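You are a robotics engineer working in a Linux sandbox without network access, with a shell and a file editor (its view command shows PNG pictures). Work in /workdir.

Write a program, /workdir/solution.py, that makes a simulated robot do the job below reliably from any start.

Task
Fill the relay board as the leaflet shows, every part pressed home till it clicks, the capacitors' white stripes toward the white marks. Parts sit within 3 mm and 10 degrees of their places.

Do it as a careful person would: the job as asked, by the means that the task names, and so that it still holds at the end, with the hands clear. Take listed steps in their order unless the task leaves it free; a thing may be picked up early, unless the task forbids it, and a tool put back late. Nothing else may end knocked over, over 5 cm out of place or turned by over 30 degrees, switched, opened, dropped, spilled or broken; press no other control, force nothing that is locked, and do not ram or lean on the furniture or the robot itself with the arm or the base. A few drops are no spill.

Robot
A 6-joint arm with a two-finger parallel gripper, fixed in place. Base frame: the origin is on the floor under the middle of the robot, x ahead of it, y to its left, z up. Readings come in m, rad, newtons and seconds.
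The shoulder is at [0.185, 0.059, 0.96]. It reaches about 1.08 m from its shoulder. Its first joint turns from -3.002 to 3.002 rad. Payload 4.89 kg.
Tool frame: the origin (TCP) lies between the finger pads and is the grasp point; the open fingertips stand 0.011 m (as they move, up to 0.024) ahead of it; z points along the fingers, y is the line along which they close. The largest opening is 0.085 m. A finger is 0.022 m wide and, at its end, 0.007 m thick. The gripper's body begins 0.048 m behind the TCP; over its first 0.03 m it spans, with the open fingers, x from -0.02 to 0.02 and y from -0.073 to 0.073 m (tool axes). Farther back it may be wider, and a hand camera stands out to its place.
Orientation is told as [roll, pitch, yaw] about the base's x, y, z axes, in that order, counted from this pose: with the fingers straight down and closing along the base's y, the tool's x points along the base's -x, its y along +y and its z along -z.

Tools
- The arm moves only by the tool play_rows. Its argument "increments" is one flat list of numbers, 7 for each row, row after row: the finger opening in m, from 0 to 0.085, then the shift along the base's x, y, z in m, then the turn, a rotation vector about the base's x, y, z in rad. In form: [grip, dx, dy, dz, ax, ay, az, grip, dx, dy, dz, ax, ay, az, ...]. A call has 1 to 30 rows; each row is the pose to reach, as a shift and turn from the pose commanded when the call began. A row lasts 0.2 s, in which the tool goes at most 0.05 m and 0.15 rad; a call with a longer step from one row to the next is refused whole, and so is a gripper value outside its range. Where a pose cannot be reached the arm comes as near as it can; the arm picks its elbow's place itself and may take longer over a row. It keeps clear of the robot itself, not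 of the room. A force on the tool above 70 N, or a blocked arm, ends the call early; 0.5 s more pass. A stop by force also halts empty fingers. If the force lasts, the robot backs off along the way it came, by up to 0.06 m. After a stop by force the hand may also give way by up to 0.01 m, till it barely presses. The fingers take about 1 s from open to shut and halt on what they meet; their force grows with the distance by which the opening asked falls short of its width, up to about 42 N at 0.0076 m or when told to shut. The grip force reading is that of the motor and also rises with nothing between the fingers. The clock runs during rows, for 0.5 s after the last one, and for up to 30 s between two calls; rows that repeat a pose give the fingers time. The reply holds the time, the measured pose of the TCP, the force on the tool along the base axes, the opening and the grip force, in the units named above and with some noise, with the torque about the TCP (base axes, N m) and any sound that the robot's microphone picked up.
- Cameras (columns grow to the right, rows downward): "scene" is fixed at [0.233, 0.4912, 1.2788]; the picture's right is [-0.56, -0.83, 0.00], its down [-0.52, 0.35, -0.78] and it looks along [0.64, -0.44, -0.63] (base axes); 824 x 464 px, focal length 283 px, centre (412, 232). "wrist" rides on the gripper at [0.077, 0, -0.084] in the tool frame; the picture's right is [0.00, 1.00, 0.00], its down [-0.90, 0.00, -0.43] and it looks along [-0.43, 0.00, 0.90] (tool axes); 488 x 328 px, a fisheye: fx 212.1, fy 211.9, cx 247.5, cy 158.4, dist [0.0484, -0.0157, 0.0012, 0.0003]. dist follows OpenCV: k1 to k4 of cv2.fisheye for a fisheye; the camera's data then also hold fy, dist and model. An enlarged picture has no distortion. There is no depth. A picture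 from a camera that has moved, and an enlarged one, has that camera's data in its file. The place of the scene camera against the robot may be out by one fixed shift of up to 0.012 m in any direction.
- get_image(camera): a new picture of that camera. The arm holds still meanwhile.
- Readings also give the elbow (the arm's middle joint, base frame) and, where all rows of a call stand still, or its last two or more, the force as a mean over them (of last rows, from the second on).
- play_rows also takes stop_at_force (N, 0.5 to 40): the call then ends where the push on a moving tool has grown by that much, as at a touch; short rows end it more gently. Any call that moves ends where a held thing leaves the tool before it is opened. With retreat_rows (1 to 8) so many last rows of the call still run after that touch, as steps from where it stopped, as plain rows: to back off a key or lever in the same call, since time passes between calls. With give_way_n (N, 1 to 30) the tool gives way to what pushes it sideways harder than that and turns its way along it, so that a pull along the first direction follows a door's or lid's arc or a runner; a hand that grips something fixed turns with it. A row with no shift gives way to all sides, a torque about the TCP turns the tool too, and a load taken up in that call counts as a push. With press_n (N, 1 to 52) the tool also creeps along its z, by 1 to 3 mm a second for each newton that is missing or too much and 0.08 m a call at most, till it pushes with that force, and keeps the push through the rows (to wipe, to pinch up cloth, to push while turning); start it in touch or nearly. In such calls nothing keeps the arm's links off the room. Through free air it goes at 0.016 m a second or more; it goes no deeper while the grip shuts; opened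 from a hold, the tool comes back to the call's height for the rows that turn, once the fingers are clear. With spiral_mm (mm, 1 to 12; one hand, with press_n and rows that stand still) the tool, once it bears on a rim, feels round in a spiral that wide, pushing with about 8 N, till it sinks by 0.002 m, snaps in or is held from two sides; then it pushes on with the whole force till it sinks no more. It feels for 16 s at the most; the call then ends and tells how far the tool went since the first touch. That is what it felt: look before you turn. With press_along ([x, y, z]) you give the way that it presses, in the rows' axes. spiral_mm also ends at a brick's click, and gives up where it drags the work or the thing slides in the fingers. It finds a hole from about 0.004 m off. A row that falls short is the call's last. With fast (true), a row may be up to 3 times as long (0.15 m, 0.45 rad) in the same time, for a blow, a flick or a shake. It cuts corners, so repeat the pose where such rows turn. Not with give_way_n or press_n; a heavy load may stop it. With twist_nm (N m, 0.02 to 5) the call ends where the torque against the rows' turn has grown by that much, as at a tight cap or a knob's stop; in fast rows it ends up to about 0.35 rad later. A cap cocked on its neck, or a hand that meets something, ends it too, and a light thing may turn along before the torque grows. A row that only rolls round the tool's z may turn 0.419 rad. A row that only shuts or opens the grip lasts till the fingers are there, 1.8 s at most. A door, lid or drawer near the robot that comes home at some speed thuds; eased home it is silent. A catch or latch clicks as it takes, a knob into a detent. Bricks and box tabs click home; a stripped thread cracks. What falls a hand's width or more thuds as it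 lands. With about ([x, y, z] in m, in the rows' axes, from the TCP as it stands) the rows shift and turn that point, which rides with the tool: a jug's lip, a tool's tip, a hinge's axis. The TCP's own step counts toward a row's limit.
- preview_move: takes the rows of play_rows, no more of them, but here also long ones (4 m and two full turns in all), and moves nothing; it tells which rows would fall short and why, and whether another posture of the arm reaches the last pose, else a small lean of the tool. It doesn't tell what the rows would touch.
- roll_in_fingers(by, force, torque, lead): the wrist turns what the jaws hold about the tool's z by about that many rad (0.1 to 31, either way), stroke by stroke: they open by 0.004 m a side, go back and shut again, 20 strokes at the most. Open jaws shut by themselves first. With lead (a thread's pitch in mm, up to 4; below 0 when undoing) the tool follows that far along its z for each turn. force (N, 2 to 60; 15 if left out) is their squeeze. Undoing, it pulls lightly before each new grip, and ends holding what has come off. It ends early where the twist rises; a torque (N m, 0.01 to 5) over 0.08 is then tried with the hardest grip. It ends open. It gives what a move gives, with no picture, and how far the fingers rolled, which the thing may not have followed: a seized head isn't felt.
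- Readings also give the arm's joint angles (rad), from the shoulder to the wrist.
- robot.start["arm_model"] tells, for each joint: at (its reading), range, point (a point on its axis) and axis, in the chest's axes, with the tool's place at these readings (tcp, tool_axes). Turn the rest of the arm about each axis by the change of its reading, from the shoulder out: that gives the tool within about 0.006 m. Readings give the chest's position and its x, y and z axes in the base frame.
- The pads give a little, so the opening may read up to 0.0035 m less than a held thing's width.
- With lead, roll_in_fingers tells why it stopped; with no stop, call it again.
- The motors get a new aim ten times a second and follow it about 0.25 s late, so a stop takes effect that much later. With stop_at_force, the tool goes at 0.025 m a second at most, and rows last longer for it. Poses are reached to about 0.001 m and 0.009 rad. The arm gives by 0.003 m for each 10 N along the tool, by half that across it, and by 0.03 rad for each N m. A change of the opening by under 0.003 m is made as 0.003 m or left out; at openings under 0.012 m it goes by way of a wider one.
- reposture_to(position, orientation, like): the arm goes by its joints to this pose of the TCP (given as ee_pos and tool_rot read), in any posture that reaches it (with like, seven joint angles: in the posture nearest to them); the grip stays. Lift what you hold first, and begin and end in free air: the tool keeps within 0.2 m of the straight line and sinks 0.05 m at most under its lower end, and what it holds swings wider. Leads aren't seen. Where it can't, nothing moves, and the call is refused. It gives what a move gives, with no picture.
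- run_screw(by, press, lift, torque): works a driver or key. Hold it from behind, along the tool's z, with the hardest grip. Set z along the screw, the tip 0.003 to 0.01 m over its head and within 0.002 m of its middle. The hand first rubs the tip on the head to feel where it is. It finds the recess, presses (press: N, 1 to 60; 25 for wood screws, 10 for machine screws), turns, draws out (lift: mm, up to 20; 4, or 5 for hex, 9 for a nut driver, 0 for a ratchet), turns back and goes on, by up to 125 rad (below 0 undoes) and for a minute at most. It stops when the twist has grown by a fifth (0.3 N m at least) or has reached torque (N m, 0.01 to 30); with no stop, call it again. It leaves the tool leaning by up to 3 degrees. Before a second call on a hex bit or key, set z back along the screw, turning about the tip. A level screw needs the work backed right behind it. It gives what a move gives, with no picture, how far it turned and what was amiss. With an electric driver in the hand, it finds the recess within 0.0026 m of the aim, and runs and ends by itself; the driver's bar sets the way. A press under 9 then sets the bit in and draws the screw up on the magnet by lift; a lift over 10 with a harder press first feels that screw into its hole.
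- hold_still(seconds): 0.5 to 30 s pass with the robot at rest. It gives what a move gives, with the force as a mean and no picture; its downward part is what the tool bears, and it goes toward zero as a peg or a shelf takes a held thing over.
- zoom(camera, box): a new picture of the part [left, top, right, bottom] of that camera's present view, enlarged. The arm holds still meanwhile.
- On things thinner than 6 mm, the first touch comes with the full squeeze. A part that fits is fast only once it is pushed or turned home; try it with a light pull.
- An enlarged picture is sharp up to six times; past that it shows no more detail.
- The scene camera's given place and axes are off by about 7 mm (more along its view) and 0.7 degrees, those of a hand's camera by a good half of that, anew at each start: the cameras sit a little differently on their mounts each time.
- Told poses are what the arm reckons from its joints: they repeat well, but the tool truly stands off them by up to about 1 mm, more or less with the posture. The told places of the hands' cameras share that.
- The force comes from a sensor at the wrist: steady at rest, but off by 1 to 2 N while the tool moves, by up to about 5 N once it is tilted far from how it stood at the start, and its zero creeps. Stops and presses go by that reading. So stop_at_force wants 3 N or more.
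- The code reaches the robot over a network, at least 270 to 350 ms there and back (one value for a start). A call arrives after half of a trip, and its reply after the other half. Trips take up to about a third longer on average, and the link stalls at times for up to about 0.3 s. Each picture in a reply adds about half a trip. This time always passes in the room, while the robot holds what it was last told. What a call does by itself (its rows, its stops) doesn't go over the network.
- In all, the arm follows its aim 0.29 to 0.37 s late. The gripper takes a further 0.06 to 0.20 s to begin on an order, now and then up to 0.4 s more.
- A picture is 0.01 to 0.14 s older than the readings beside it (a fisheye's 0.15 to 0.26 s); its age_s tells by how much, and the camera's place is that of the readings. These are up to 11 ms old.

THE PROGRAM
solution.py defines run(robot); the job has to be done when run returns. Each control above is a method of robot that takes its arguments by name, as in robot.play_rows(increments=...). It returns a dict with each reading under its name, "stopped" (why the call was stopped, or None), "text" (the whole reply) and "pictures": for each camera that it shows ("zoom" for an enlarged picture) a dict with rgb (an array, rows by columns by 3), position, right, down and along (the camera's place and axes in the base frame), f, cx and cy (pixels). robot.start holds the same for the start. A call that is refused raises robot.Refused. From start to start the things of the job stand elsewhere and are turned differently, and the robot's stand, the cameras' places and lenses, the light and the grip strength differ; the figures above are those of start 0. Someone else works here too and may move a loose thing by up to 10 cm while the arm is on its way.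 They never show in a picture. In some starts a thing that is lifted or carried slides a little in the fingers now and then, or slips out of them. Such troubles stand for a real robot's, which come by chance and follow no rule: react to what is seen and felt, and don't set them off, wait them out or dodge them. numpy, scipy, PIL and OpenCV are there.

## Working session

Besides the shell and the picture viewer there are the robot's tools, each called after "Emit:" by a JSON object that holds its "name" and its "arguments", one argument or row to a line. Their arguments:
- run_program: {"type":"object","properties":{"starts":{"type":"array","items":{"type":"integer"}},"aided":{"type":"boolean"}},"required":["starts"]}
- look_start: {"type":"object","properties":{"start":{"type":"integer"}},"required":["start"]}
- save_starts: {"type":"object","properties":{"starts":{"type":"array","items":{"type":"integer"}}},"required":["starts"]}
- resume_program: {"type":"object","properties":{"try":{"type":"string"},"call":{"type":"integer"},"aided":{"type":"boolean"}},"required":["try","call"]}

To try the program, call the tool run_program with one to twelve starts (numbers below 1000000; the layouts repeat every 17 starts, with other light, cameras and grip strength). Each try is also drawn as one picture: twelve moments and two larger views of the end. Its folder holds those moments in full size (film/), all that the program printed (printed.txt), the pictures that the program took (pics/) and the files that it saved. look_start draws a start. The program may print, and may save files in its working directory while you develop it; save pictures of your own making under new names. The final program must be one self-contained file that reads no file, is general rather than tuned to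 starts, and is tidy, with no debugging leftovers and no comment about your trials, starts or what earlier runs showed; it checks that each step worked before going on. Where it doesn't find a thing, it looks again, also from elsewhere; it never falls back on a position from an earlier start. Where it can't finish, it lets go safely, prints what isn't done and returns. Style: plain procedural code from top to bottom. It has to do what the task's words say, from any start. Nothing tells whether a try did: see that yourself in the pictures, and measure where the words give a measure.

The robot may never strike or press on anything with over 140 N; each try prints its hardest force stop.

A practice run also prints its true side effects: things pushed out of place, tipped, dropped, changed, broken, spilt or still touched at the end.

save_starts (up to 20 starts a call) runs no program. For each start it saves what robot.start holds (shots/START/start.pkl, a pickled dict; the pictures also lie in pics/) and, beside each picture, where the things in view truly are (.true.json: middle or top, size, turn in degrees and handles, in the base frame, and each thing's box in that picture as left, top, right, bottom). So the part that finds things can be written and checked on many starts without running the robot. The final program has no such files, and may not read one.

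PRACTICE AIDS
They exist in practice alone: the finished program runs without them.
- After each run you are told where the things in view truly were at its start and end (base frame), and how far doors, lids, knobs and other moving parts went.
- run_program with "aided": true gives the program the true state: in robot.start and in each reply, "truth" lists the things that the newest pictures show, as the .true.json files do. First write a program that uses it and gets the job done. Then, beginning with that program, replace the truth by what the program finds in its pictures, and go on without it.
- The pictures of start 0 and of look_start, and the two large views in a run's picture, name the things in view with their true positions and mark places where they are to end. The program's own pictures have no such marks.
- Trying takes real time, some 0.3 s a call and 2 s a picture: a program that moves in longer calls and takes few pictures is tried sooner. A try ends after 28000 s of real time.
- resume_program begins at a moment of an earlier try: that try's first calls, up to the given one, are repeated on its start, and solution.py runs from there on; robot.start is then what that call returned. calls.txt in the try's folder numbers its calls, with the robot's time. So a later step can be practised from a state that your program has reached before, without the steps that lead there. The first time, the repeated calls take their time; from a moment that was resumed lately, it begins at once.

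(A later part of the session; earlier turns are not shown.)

```bash
cd /workdir; wc -l src/*.py; ls dev runs | head -120
```

```text
   84 src/a_head.py
  133 src/b_shape.py
  114 src/c_model.py
   25 src/c_rig.py
   97 src/d_edge.py
  106 src/e_colour.py
  298 src/f_find.py
  126 src/g_arm.py
  116 src/h_room.py
  233 src/i_look.py
  248 src/j_plan.py
  215 src/k_handle.py
   97 src/l_main.py
 1892 total
dev:
ba0.py
base0.py
base1.py
board0.pkl
boards.pkl
build.sh
cal0.pkl
dbg.py
e1.py
e2.py
e3.py
e4.py
e5.py
e6.py
e7.py
ed.py
f.sh
fake.py
hl.py
holds14.pkl
ins.py
lib.py
m_board.py
m_foam.py
m_grip.py
m_parts.py
mont.py
mosaic.py
names.py
only.py
ortho.py
parts0.pkl
show.py
t1.py
t10.py
t11.py
t12.py
t13.py
t14.py
t15.py
t16.py
t17.py
t18.py
t19.py
t2.py
t20.py
t21.py
t22.py
t23.py
t24.py
t25.py
t26.py
t27.py
t28.py
t29.py
t3.py
t30.py
t31.py
t32.py
t33.py
t34.py
t35.py
t36.py
t37.py
t38.py
t4.py
t40.py
t41.py
t5.py
t6.py
t7.py
t8.py
t9.py
truth.pkl
ve.py
vh.py
vl.py
world0.pkl
world1.pkl
world10.pkl
world11.pkl
world12.pkl
world13.pkl
world14.pkl
world15.pkl
world16.pkl
world2.pkl
world3.pkl
world4.pkl
world5.pkl
world6.pkl
world7.pkl
world8.pkl
world9.pkl

runs:
002_start0
003_start0
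004_start0
005_start0
006_start0
006_start1
006_start2
006_start3
006_start4
006_start5
006_start6
006_start7
006_start8
007_start10
007_start11
007_start12
007_start13
007_start14
007_start15
007_start16
007_start9
008_start0
009_start0
```

```bash
cd /workdir; cat src/a_head.py src/b_shape.py src/c_model.py
```

```text
"""Fill the relay board: find each part, stand it up, set it in its socket and press it home.

Lengths are in millimetres, angles in radians, and poses are 4 x 4 matrices.
"""
from types import SimpleNamespace as Record

import cv2
import numpy as np
from scipy.spatial.transform import Rotation

cv2.setNumThreads(1)


# ---------------------------------------------------------------- geometry

X, Y, Z = np.eye(3)
DEG = np.pi / 180


def dot(a, b):
    return np.einsum("...i,...i", a, b)


def unit(v):
    return v / np.sqrt(dot(v, v) + 1e-18)[..., None]


def turn(vector):
    return Rotation.from_rotvec(vector).as_matrix()


def turn_between(a, b):
    """Rotation vector that takes the orientation of pose a to that of pose b."""
    return Rotation.from_matrix(b[:3, :3] @ a[:3, :3].T).as_rotvec()


def pose(position=(0, 0, 0), axes=None):
    result = np.eye(4)
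    result[:3, 3] = position
    if axes is not None:
        result[:3, :3] = axes
    return result


def inverse(a):
    return np.linalg.inv(a)


def apply(a, points):
    return np.asarray(points) @ a[:3, :3].T + a[:3, 3]


def shifted(a, vector):
    return pose(vector) @ a


def nudged(a, twist):
    """Pose a after a small shift and turn that are given in its own axes."""
    return a @ pose(twist[:3], turn(twist[3:]))


def twist_between(a, b):
    change = inverse(a) @ b
    return np.r_[change[:3, 3], Rotation.from_matrix(change[:3, :3]).as_rotvec()]


def distance(a, b):
    return np.linalg.norm(a[:3, 3] - b[:3, 3])


def angle(a, b):
    return np.linalg.norm(turn_between(a, b))


def corners(low, high):
    return np.array(np.meshgrid(*zip(low, high))).reshape(3, -1).T


def span(start, end, step):
    """Middles of equal pieces, each about one step long."""
    count = max(1, round(abs(end - start) / step))
    return start + (np.arange(count) + 0.5) * (end - start) / count


# ---------------------------------------------------------------- shapes

def block(colour, x, y, z, width, depth, height, rounding=0.0):
    """A box centred on x, y that rises from z. One without thickness is a printed mark."""
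    low = np.array([x - width / 2, y - depth / 2, z], float)
    return Record(colour=colour, low=low, high=low + [width, depth, height], rounding=rounding, barrel=False)


def barrel(colour, x, y, z, diameter, height, rounding=0.0):
    solid = block(colour, x, y, z, diameter, diameter, height, rounding)
    solid.barrel = True
    return solid


def block_edges(solid, step):
    """Rows of point, tangent, the two face normals, rounding and side for the edges of a box."""
    rows, axes = [], np.eye(3)
    low, high = solid.low + solid.rounding, solid.high - solid.rounding
    flat = high - low < 1e-6
    for i in np.flatnonzero(high - low > 1.9):
        j, k = (i + 1) % 3, (i + 2) % 3
        for sj in (-1, 1):
            for sk in (-1, 1):
                first, second = sj * axes[j], sk * axes[k]
                if flat[j] or flat[k]:
                    first = second = first if flat[j] else second
                    if first @ (low + high + Z) < 0:
                        continue
                for along in span(low[i] + 0.3, high[i] - 0.3, step):
                    point = np.zeros(3)
                    point[[i, j, k]] = along, (high if sj > 0 else low)[j], (high if sk > 0 else low)[k]
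                    rows.append([*point, *axes[i], *first, *second, solid.rounding, 0])
    return rows


def barrel_edges(solid, step):
    """The same for the rims and the two side outlines of a cylinder."""
    rows, middle, radius = [], (solid.low + solid.high) / 2, (solid.high[0] - solid.low[0]) / 2
    flat = solid.high[2] == solid.low[2]
    for z, face, rounding in ((solid.low[2], -Z, 0), (solid.high[2] - solid.rounding, Z, solid.rounding))[int(flat):]:
        for a in span(0, 2 * np.pi, step / radius):
            out = np.array([np.cos(a), np.sin(a), 0])
            point = np.r_[middle[:2], z] + out * (radius - rounding)
            rows.append([*point, *np.cross(Z, out), *(face if flat else out), *face, rounding, 0])
    if not flat:
        for z in span(solid.low[2] + 1, solid.high[2] - 1 - solid.rounding, step):
            rows += [[*middle[:2], z, *Z, *Z, *Z, radius, side] for side in (-1, 1)]
    return rows


def shape(solids, step=1.5, paint=()):
    """Solids in one frame, with points along their edges. Paint colours the surfaces within it."""
    rows = [np.reshape((barrel_edges if s.barrel else block_edges)(s, step), (-1, 14)) for s in solids]
    owner = np.concatenate([np.full(len(r), i) for i, r in enumerate(rows)])
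    low, high = np.array([s.low for s in solids]), np.array([s.high for s in solids])
    size = high.max(0) - low.min(0)
    return Record(solids=solids, paint=[*solids, *paint], edges=np.vstack(rows), owner=owner, lows=low, highs=high,
                  low=low.min(0), high=high.max(0), middle=low.min(0) + size / 2, radius=np.linalg.norm(size) / 2,
                  body=np.array([s.colour == solids[0].colour for s in solids])[owner],
                  barrels=np.array([s.barrel for s in solids]))


def surface(solids, step):
    """Points spread over the surfaces of solids."""
    points = []
    for solid in solids:
        counts = np.ceil((solid.high - solid.low) / step).astype(int) + 1
        cube = np.stack(np.meshgrid(*(np.linspace(-1, 1, n) for n in counts)), -1).reshape(-1, 3)
        cube = cube[abs(cube).max(1) == 1]
        if solid.barrel:
            cube[:, :2] = unit(cube[:, :2]) * abs(cube[:, :2]).max(1, keepdims=True)
        points.append((solid.low + solid.high + cube * (solid.high - solid.low)) / 2)
    return np.vstack(points)


def cast(form, origins, rays, inset=0.0):
    """For each solid and ray, how far the ray runs before it enters; infinite where it misses."""
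    origins, rays = (np.ascontiguousarray(a.T, np.float32) for a in np.broadcast_arrays(origins, rays + 1e-9))
    lows, highs = (a.astype(np.float32)[..., None] for a in (form.lows + inset, form.highs - inset))
    a, b = (lows - origins) / rays, (highs - origins) / rays
    enter, leave = np.minimum(a, b).max(1), np.maximum(a, b).min(1)
    for i in np.flatnonzero(form.barrels):
        offset, flat = origins[:2] - (lows[i, :2] + highs[i, :2]) / 2, rays[:2]
        square = (flat ** 2).sum(0)
        middle = -(offset * flat).sum(0) / square
        room = ((highs[i, 0] - lows[i, 0]) / 2) ** 2 - ((offset + middle * flat) ** 2).sum(0)
        half = np.sqrt(np.maximum(room, 0) / square)
        enter[i] = np.maximum(enter[i], middle - half)
        leave[i] = np.where(room > 0, np.minimum(leave[i], middle + half), -1)
    return np.where((leave >= enter - 1e-6) & (leave > 0) & (highs >= lows).all(1), enter, np.inf)


def in_the_way(things, point, radius, views):
    """Those solids of the things that may hide some of the space round a point from the views."""
    result = []
    for form, at in things:
        start, *eyes = apply(inverse(at), [point, *(view.camera[:3, 3] for view in views)])
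        near = (cast(form, start, np.array(eyes) - start, -radius) < 1).any(1)
        if near.any():
            result.append((Record(lows=form.lows[near], highs=form.highs[near], barrels=form.barrels[near]), at))
    return result


def hidden(points, eye, things):
    """Which of the points lie behind one of the things, each a shape with its pose."""
    result = np.zeros(len(points), bool)
    for form, at in things:
        result |= cast(form, (points - at[:3, 3]) @ at[:3, :3], (eye - points) @ at[:3, :3], 0.3).min(0) < 1
    return result


def seen_edges(form, eye):
    """Edge points of a shape that face an eye in its own frame.

    Gives their numbers, places, tangents and outward directions, and which are outlines.
    """
    point, tangent, first, second = (form.edges[:, i:i + 3] for i in (0, 3, 6, 9))
    radius, side = form.edges[:, 12], form.edges[:, 13]
    sight = unit(eye - point)
    facing_first, facing_second = dot(first, sight) > 0.03, dot(second, sight) > 0.03
    across = unit(np.cross(tangent, sight))
    across *= np.where(side != 0, side, np.sign(dot(across, first + second)))[:, None]
    outline = (facing_first != facing_second) | (side != 0)
    outward = np.where(outline[:, None], across, unit(first + second))
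    point = point + radius[:, None] * outward
    index = np.flatnonzero(facing_first | facing_second | (side != 0))
    start = point[index] + 0.05 * outward[index]
    blocked = cast(form, start, eye - start, 0.1) < 1
    blocked[form.owner[index], np.arange(len(index))] = False
    index = index[~blocked.any(0)]
    return index, point[index], tangent[index], outward[index], outline[index]


# ---------------------------------------------------------------- the things of the job
# A part's frame lies in the middle of its body's underside, with the axes that it has when seated.
# The board's frame lies on the table under its middle: x to the right, y to the back.

def relay(colour):
    pins = [block("metal", side * x, y, -8, 4.9, 1.6, 8) for side in (-1, 1) for x, y in ((6.8, 8), (4.25, -8))]
    return [block(colour, 0, 0, 4, 21.3, 27.7, 30.8, 1), block("black", 0, 0, 0, 22, 27.9, 5.1, 0.5), *pins,
            block("white", 0, -9.2, 34.8, 10, 3.6, 0)]


def fuse(colour):
    return [block(colour, 0, 0, 0, 9, 29, 20.9, 0.9), *(block("metal", 0, y, -12, 1.4, 8.2, 12) for y in (-8, 8))]


def timer(colour):
    return [block(colour, 0, 0, 0, 50, 15.9, 37.9, 1.2), block("metal", -8.7, 0, -8, 23.3, 1.6, 8),
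            block("metal", 14.4, 0, -8, 11.3, 1.6, 8), block("red", 18.4, 0, 37.9, 8.3, 11.2, 0)]


def capacitor(colour):
    return [barrel(colour, 0, 0, 0, 25.1, 40.1, 1.9), barrel("metal", 0, 0, 40.1, 19.1, 0),
            block("white", 0, -11.1, 1.3, 10.1, 1, 36.8), block("white", 0, -10.5, 40.2, 10.1, 3.1, 0),
            *(block("metal", x, 0, -6, 2.1, 2.1, 6) for x in (-5, 5))]


def plug(colour, ways):
    width = 7.62 * ways + 1.8
    holes = [block("black", 7.62 * (i - ways / 2 + 0.5), y, 4.9, 4.4, 0, 6) for i in range(ways) for y in (-7.6, 7.6)]
    return [block(colour, 0, 0, 0, width, 15.2, 18.9, 0.9), block("metal", 0, 0, -7.5, width - 3.7, 7, 7.5), *holes]


def heat_sink(colour):
    fins = [block(colour, x, 0, 0, 2, 25, 30) for x in (-9.9, -3.3, 3.3, 9.9)]
    return [*fins, block(colour, 0, 0, 0, 19.8, 10.6, 30), *(block("black", 0, 0, z, 15.7, 5.7, 0) for z in (0, 30))]


def knob(colour):
    return [barrel(colour, 0, 0, 0, 20.5, 17.5, 0.4)]


def cover(colour):
    return [block(colour, 0, 0, 0, 95.1, 40.9, 37.3, 1.5)]


def board():
    top = 16.6
    solids = [block("board", 0, 0, top - 1.6, 289.1, 199.2, 1.6), block("metal", 0, 0, 0, 308.9, 219, 4.9),
              block("black", -78, 0, top, 96, 42.1, 2.2), block("grey", -78, 0, top + 2.2, 88.3, 34.4, 10.5),
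              block("grey", 98, 68, top, 54.4, 14.5, 8.8), block("black", 89.3, 68, top + 8.8, 24.6, 2.3, 0),
              block("black", 112.4, 68, top + 8.8, 12.8, 2.3, 0),
              block("black", 117, 0, top, 23.7, 13.6, 3.5), block("black", 117, 0, top + 3.5, 14.85, 4.85, 18.6)]
    for x in (-117, -71, -25, 21):
        solids.append(block("grey", x, 68, top, 27.5, 32.35, 8.8))
        solids += [block("black", x + side * dx, 68 + dy, top + 8.8, 6.5, 2.2, 0)
                   for side in (-1, 1) for dx, dy in ((6.8, 8), (4.25, -8))]
    solids += [block("black", x, y, top + 12.7, 2.2, 9.7, 0) for x in FUSE_PLACES for y in (-8, 8)]
    for x in (12, 62):
        solids.append(block("grey", x, 0, top, 27.4, 27.4, 7.3))
        solids += [block("black", x + dx, 0, top + 7.3, 3.7, 3.7, 0) for dx in (-5, 5)]
    for x, width in ((-118, 20.35), (-68, 28), (-8, 35.65)):
        solids += [block("green", x, -66, top, width, 14.2, 8.8), block("black", x, -66, top + 8.8, width - 5, 9.3, 0)]
    for x in (58, 113):
        solids += [barrel("metal", x, -66, top, 21.6, 8.6), barrel("metal", x, -66, top + 8.6, 5.8, 15)]
    return solids


def foam(pockets):
    return [block("pink", 0, 0, 0, 196.3, 124.3, 18), *(block("black", x, y, 18, w, d, 0) for x, y, w, d in pockets)]


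def new_part(name, step, solids, socket, pockets=(), rests=(X,), turns=1, depth=None, paint=(), push=16):
    """A part with its step in the leaflet, its socket (x, y, seat height) and its pockets (foam, x, y).

    rests are axes of the part that may point up where it lies, turns tells how many ways round it fits,
    depth how far it goes in, and push the force that starts it. Without pins, its two ends look alike.
    """
    form, body = shape(solids, 1.2, paint), shape([s for s in solids if s.colour != "metal"], 99)
    ways = np.array([pose(body.middle, turn(Z * 2 * np.pi * i / turns) @ turn(X * np.pi * end)) @ pose(-body.middle)
                     for i in range(turns) for end in range(1 if pockets else 2)])
    return Record(name=name, step=step, colour=solids[0].colour, form=form, coarse=shape(solids, 3, paint),
                  low=body.low, high=body.high, middle=body.middle, barrel=solids[0].barrel, skin=surface(solids, 4),
                  socket=pose(socket), pockets=pockets, rests=list(rests), ways=ways, depth=depth or -form.low[2],
                  push=push, at=None, last_seen=None, home=False, bad_grips=[], trouble="it wasn't tried")


def leaflet_parts():
    """The parts in the order of the leaflet's steps."""
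    across = (-72.9, -24.3, 24.3, 72.9)
    rolls = [turn(Z * a * DEG) @ -Y for a in (0, 120, 240)]
    stripe = [block("white", 0, -12.4, 1.3, 10.1, 2, 36.8)]
    parts = [new_part(f"{colour} relay", 2, relay(colour), (x, 68, 25.4), [(0, p, 36) for p in across])
             for colour, x in zip(("orange", "blue", "blue", "orange"), (-117, -71, -25, 21))]
    parts += [new_part(f"{colour} fuse", 3, fuse(colour), (x, 0, 29.3), [(0, p, -36) for p in across], turns=2)
              for colour, x in zip(("yellow", "green", "red", "blue"), FUSE_PLACES)]
    parts.append(new_part("fuse cover", 4, cover("clear"), (-78, 0, 18.8), (), (Z,), 2, 31.4))
    parts.append(new_part("heat sink", 5, heat_sink("gold"), (117, 0, 20.1), (), (X, Y), 2, 18.6))
    parts += [new_part("capacitor", 5, capacitor("purple"), (x, 0, 23.9), [(1, -72.9, 36), (1, 72.9, 36)], rolls,
                       paint=stripe, push=27) for x in (12, 62)]
    parts.append(new_part("timer", 5, timer("cream"), (98, 68, 25.4), [(1, 0, 36)], (Y,)))
    parts += [new_part(f"{colour} knob", 6, knob(colour), (x, -66, 26), (), (Z,), 18, 14)
              for colour, x in (("red", 58), ("white", 113))]
    parts += [new_part(f"{ways}-way plug", 6, plug("green", ways), (x, -66, 25.4), [(1, p, -36)], (Y,), 2)
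              for ways, x, p in ((2, -118, 72.9), (3, -68, -72.9), (4, -8, 0))]
    return parts


FUSE_PLACES = (-110.7, -88.9, -67.1, -45.3)
BOARD = shape(board(), 3)
LEAFLET = shape([block("paper", 0, 0, 0, 421, 1, 302)], 6)
FOAMS = (shape(foam([(x, *rest) for x in (-72.9, -24.3, 24.3, 72.9) for rest in ((36, 19.3, 18.55), (-36, 2.4, 25))]), 2),
         shape(foam([(-72.9, 36, 12.9, 2.9), (0, 36, 40.9, 2.55), (72.9, 36, 12.9, 2.9),
                     (-72.9, -36, 21.6, 7.75), (0, -36, 29.3, 7.75), (72.9, -36, 14.1, 7.75)]), 2))
```

```bash
cd /workdir; cat src/c_rig.py src/d_edge.py src/e_colour.py
```

```text
# ---------------------------------------------------------------- the hand, in the tool's frame

FINGER = shape([block("black", 0, thickness / 2, -start, width, thickness, start - end)
                for width, thickness, start, end in ((22, 7.5, 38, 0), (22, 13, 38, 13), (28, 33, 60, 33))], 99)
HAND = [block("black", 0, 0, -100, 40, 142, 52), barrel("black", 0, 0, -160, 78, 72),
        block("black", -40, 0, -115, 28, 34, 38), block("black", 83, 0, -113, 37, 30, 36),
        block("black", 55, 0, -135, 50, 20, 35), barrel("black", 0, 0, -295, 84, 135)]
FINGER_POINTS = corners(FINGER.lows[0], FINGER.highs[0]), surface(FINGER.solids, 4)
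HAND_POINTS = np.vstack([corners(s.low, s.high) for s in HAND if not s.barrel]), surface(HAND, 12)


def fingertip(opening):
    """How far the fingertips stand ahead of the TCP."""
    return np.sqrt(57.5 ** 2 - (opening / 2 - 5.7) ** 2) - 33


def finger_poses(tools, opening):
    """Poses of the two fingers, each with its origin at the inner edge of its tip."""
    offset = np.stack(np.broadcast_arrays(0, opening / 2, fingertip(opening), 1), -1)[..., None]
    fingers = [tools * [1, 1, 1, 1], tools * [-1, -1, 1, 1]]
    for finger in fingers:
        finger[..., 3:] = finger @ offset
    return fingers


# ---------------------------------------------------------------- fitting shapes to pictures

def project(view, points):
    """Pixel places (column, row) and depths of points in the base frame."""
    local = (points - view.camera[:3, 3]) @ view.camera[:3, :3]
    depth = np.maximum(local[..., 2], 1.0)
    return view.f * local[..., :2] / depth[..., None] + view.centre, depth


def inside(view, pixels, margin=2):
    return ((pixels > margin) & (pixels < np.array(view.rgb.shape[1::-1]) - 1 - margin)).all(-1)


def sample(image, pixels):
    flat = pixels.reshape(len(pixels), -1, 2).astype(np.float32)
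    values = cv2.remap(image, flat, None, cv2.INTER_LINEAR, borderMode=cv2.BORDER_REPLICATE)
    return values.reshape(pixels.shape[:-1] + image.shape[2:])


def edge_strength(view, pixels, along, across, offsets):
    """Contrast across lines through the pixels, at the given offsets, whatever the brightness."""
    line = (pixels + offsets[:, None, None] * across).astype(np.float32)
    step = (2.5 * along).astype(np.float32)
    profile = sum(sample(view.smooth, line + k * step) for k in (-1, 0, 1))
    level = profile.mean(0)
    slope = np.gradient(profile, axis=0) / (level + level.mean(1, keepdims=True) + 60)
    grey = (slope[..., 0] + slope[..., 1] + slope[..., 2]) ** 2 / 9
    power = 3 * (slope[..., 0] ** 2 + slope[..., 1] ** 2 + slope[..., 2] ** 2) - 8 * grey
    return np.sqrt(np.maximum(power, 0)).T * 2 / (offsets[1] - offsets[0])


def match_edges(form, at, view, reach, others=(), tinted=False):
    """Pair the visible edge points of a shape with picture edges no more than reach away.

    If tinted, the outline of the shape's body prefers edges where the body's colour ends.
    """
    eye = view.camera[:3, 3]
    index, local, tangent, outward, outline = seen_edges(form, apply(inverse(at), eye))
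    world = apply(at, local)
    pixels, depth = project(view, world)
    keep = inside(view, pixels, 5) & ~hidden(world, eye, [*view.hand, *others])
    if keep.sum() < 3:
        return None
    index, local, tangent, outward, outline, world, pixels, depth = (
        a[keep] for a in (index, local, tangent, outward, outline, world, pixels, depth))
    along = unit(project(view, world + 0.1 * tangent @ at[:3, :3].T)[0] - pixels)
    across = along[:, ::-1] * [-1, 1]
    scale = depth / view.f
    limit = max(reach / np.median(scale), 1.6)
    offsets = np.linspace(-1, 1, 2 * int(min(limit, 11) + 2) + 1) * (limit + 1.5)
    strength = edge_strength(view, pixels, along, across, offsets)
    left, middle, right = strength[:, :-2], strength[:, 1:-1], strength[:, 2:]
    merit = np.sqrt(middle) * np.exp(-0.7 * (offsets[1:-1] / limit) ** 2) * ((middle >= left) & (middle >= right))
    if tinted:
        out = np.sign(dot(project(view, world + outward @ at[:3, :3].T)[0] - pixels, across))[:, None]
        line = pixels[:, None] + offsets[None, 1:-1, None] * across[:, None]
        within, without = (sample(colour_map(view, form.solids[0].colour), line + (side * out * across)[:, None])
                           for side in (-2.5, 2.5))
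        body = outline & form.body[index]
        merit[body] *= 0.3 + np.clip(within - without, 0, 1)[body]
    best = np.arange(len(index)), merit.argmax(1)
    left, middle, right = left[best], middle[best], right[best]
    fraction = np.clip(0.5 * (right - left) / np.maximum(2 * middle - left - right, 1e-6), -0.5, 0.5)
    error = (offsets[1:-1][best[1]] + fraction * (offsets[1] - offsets[0])) * scale
    clarity = np.where(merit[best] > 0, middle ** 2 / (middle ** 2 + 0.035 ** 2), 0)
    slant = dot(pixels - view.centre, across) / view.f
    normal = np.c_[across, -slant] @ view.camera[:3, :3].T
    soft = ~outline & (form.edges[index, 12] > 0)
    return Record(index=index, local=local, world=world, pixels=pixels, normal=normal, error=error, scale=scale,
                  clarity=clarity, weight=clarity * np.where(soft, 0.2, 1.0), soft=soft)


def solve(rows, errors, weights, tolerance, stiffness, pull):
    """Robust least squares, with a spring of the given stiffness that pulls toward a prior."""
    step = np.zeros(rows.shape[1])
    for widen in (2.0, 1.3, 1.0, 1.0):
        w = weights / (1 + ((errors - rows @ step) / (tolerance * widen)) ** 2) ** 2
        step = np.linalg.solve((rows.T * w) @ rows + stiffness, (rows.T * w) @ errors + stiffness @ pull)
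    return step


def refine(form, at, views, reaches, give, others=(), prior=None):
    """Slide a shape onto the picture edges. give is the 6 x 6 stiffness that holds it to the prior."""
    prior = at if prior is None else prior
    for reach in reaches:
        matches = [m for m in (match_edges(form, at, v, reach, others, reach > 2) for v in views) if m]
        if not matches:
            break
        normal = np.vstack([m.normal for m in matches]) @ at[:3, :3]
        local = np.vstack([m.local for m in matches])
        error, weight, scale = (np.concatenate([getattr(m, k) for m in matches]) for k in ("error", "weight", "scale"))
        rows = np.c_[normal, np.cross(local, normal)]
        at = nudged(at, solve(rows, error, weight, np.maximum(0.5 * reach, 0.8 * scale), give,
                              twist_between(at, prior)))
    return at


# ---------------------------------------------------------------- colours

TABLE_TINT = np.array([1.22, 1.0, 0.76], np.float32)
TINTS = {  # hue and its spread in degrees, least and greatest saturation
    "blue": (111, 16, 0.10, 1), "purple": (75, 17, 0.10, 1), "board": (195, 9, 0.12, 1), "green": (212, 17, 0.13, 1),
    "yellow": (276, 11, 0.34, 1), "gold": (283, 11, 0.38, 1), "orange": (305, 13, 0.45, 1), "red": (328, 12, 0.38, 1),
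    "pink": (332, 14, 0.09, 0.36), "table": (301, 12, 0.17, 0.42), "cream": (285, 50, -1, 0.17),
    "white": (0, 360, -1, 0.15), "paper": (0, 360, -1, 0.16), "clear": (295, 40, -1, 0.22)}
PALE = ["metal", "grey", "black", "board", "pink", "cream", "white", "clear"]
LIKE = {"green": ["board"], "red": ["pink"], "yellow": ["gold"], "gold": ["yellow"],
        "cream": PALE, "white": PALE, "paper": PALE, "clear": PALE + list(TINTS)}
cameras = Record(white={"wrist": np.ones(3, np.float32), "scene": np.ones(3, np.float32)}, mount=None)


def ramp(value, width):
    return np.clip(0.5 + value / width, 0, 1)


def colour_map(view, colour):
    """For each pixel, from 0 to 1, how much it looks like this colour."""
    if "hue" not in view.maps:
        red, green, blue = np.moveaxis(view.smooth / cameras.white[view.source], 2, 0)
        level = np.maximum(np.maximum(red, green), blue) + 10
        size, hue = cv2.cartToPolar((red - green) * 0.707, (2 * blue - red - green) * 0.408, angleInDegrees=True)
        view.maps.update(hue=hue, saturation=size / level)
    if colour not in view.maps:
        hue, spread, least, most = TINTS[colour]
        saturation = view.maps["saturation"]
        off = abs((view.maps["hue"] - hue + 180) % 360 - 180) * (saturation > 0.07)
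        view.maps[colour] = (ramp(spread - off, 8) * ramp(saturation - least, 0.1)
                             * ramp(most - saturation, 0.12)).astype(np.float32)
    return view.maps[colour]


def grid(frame, xs, ys, z):
    """Points in a level plane, by rows and columns, given in a frame that lies on the table."""
    return apply(frame, np.stack([*np.meshgrid(xs, ys), np.full((len(ys), len(xs)), z)], -1))


def shadow(view, things, colours=None, margin=3):
    """Mask of the pixels that these things take up; with colours, only their solids of those colours."""
    mask = np.zeros(view.rgb.shape[:2], np.uint8)
    for form, at in things:
        for solid in form.solids:
            if colours is None or solid.colour in colours:
                pixels, depth = project(view, apply(at, corners(solid.low, solid.high)))
                if (depth > 20).sum() > 2:
                    hull = cv2.convexHull(pixels[depth > 20].clip(-9e3, 9e3).round().astype(np.int32))
                    cv2.fillConvexPoly(mask, hull, 1)
    return cv2.dilate(mask, np.ones((2 * margin + 1,) * 2, np.uint8))


def mark_changes(view, before, known):
    """Give a view the colour "changed" where it differs from an earlier one, other than by the known things."""
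    square = before.point + corners([-150, -150, 0], [150, 150, 0])[::2][:4]
    warp = cv2.getPerspectiveTransform(*(project(v, square)[0].astype(np.float32) for v in (before, view)))
    earlier = cv2.warpPerspective(before.smooth, warp, view.rgb.shape[1::-1], borderMode=cv2.BORDER_REPLICATE)
    ratio = np.log((view.smooth + 12) / (earlier + 12))
    ratio -= np.median(ratio, (0, 1))
    change = np.ptp(ratio, axis=2) + np.maximum(ratio.mean(2), -0.3 * ratio.mean(2))
    view.maps["changed"] = (ramp(change - 0.2, 0.2) * (1 - shadow(view, known))).astype(np.float32)


def from_above(views, colour, points, known=()):
    """How much each point of a grid has this colour in the views, and how many views show it."""
    total, count, most = np.zeros((3, *points.shape[:2]), np.float32)
    for view in views:
        pixels = project(view, points)[0]
        masked = shadow(view, view.hand) | shadow(view, known, [colour, "paper", *LIKE.get(colour, [])], 1)
        seen = inside(view, pixels) & (sample(masked, pixels) == 0)
        level = seen * sample(colour_map(view, colour), pixels)
        total, count, most = total + level, count + seen, np.maximum(most, level)
    return 0.7 * total / np.maximum(count, 1) + 0.3 * most, count


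def rectangles(level, seen, step, width, depth, turns):
    """How much brighter than its rim a rectangle is about each cell, at the best of these turns."""
    half = int(np.hypot(width, depth) / 2 / step + 12 / step)
    x, y = np.meshgrid(*[np.arange(-half, half + 1) * step] * 2)
    scores = []
    for a in turns:
        out = np.maximum(abs(x * np.cos(a) + y * np.sin(a)) - width / 2, abs(y * np.cos(a) - x * np.sin(a)) - depth / 2)
        means = []
        for region in ((out < 0) & (out > -25), (out > 2) & (out < 12)):
            kernel = (region / region.sum()).astype(np.float32)
            share = cv2.filter2D(seen.astype(np.float32), -1, kernel, borderType=cv2.BORDER_CONSTANT)
            total = cv2.filter2D(level * seen, -1, kernel, borderType=cv2.BORDER_CONSTANT)
            means.append((total / np.maximum(share, 0.05), share))
        scores.append((means[0][0] - means[1][0]) * np.minimum(1, 1.3 * means[0][1]) * (means[1][1] > 0.2))
    return np.max(scores, 0), np.asarray(turns)[np.argmax(scores, 0)]


def find_rectangles(views, colour, frame, reach, size, turns, known=(), step=3.0, most=1):
    """Poses and contrasts of the best level rectangles of this colour within reach of a frame's origin."""
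    xs, ys = (np.arange(-r - size[0] * 0.7, r + size[0] * 0.7, step) for r in reach)
    level, count = from_above(views, colour, grid(frame, xs, ys, size[2]), known)
    score, turned = rectangles(level, count > 0, step, *size[:2], turns)
    score *= (abs(xs) < reach[0]) & (abs(ys) < reach[1])[:, None]
    found = []
    for _ in range(most):
        row, column = np.unravel_index(score.argmax(), score.shape)
        found.append((frame @ pose([xs[column], ys[row], 0], turn(Z * turned[row, column])), score.max()))
        score[np.hypot(xs - xs[column], ys[:, None] - ys[row]) < 0.75 * size[1]] = -1
    return found
```

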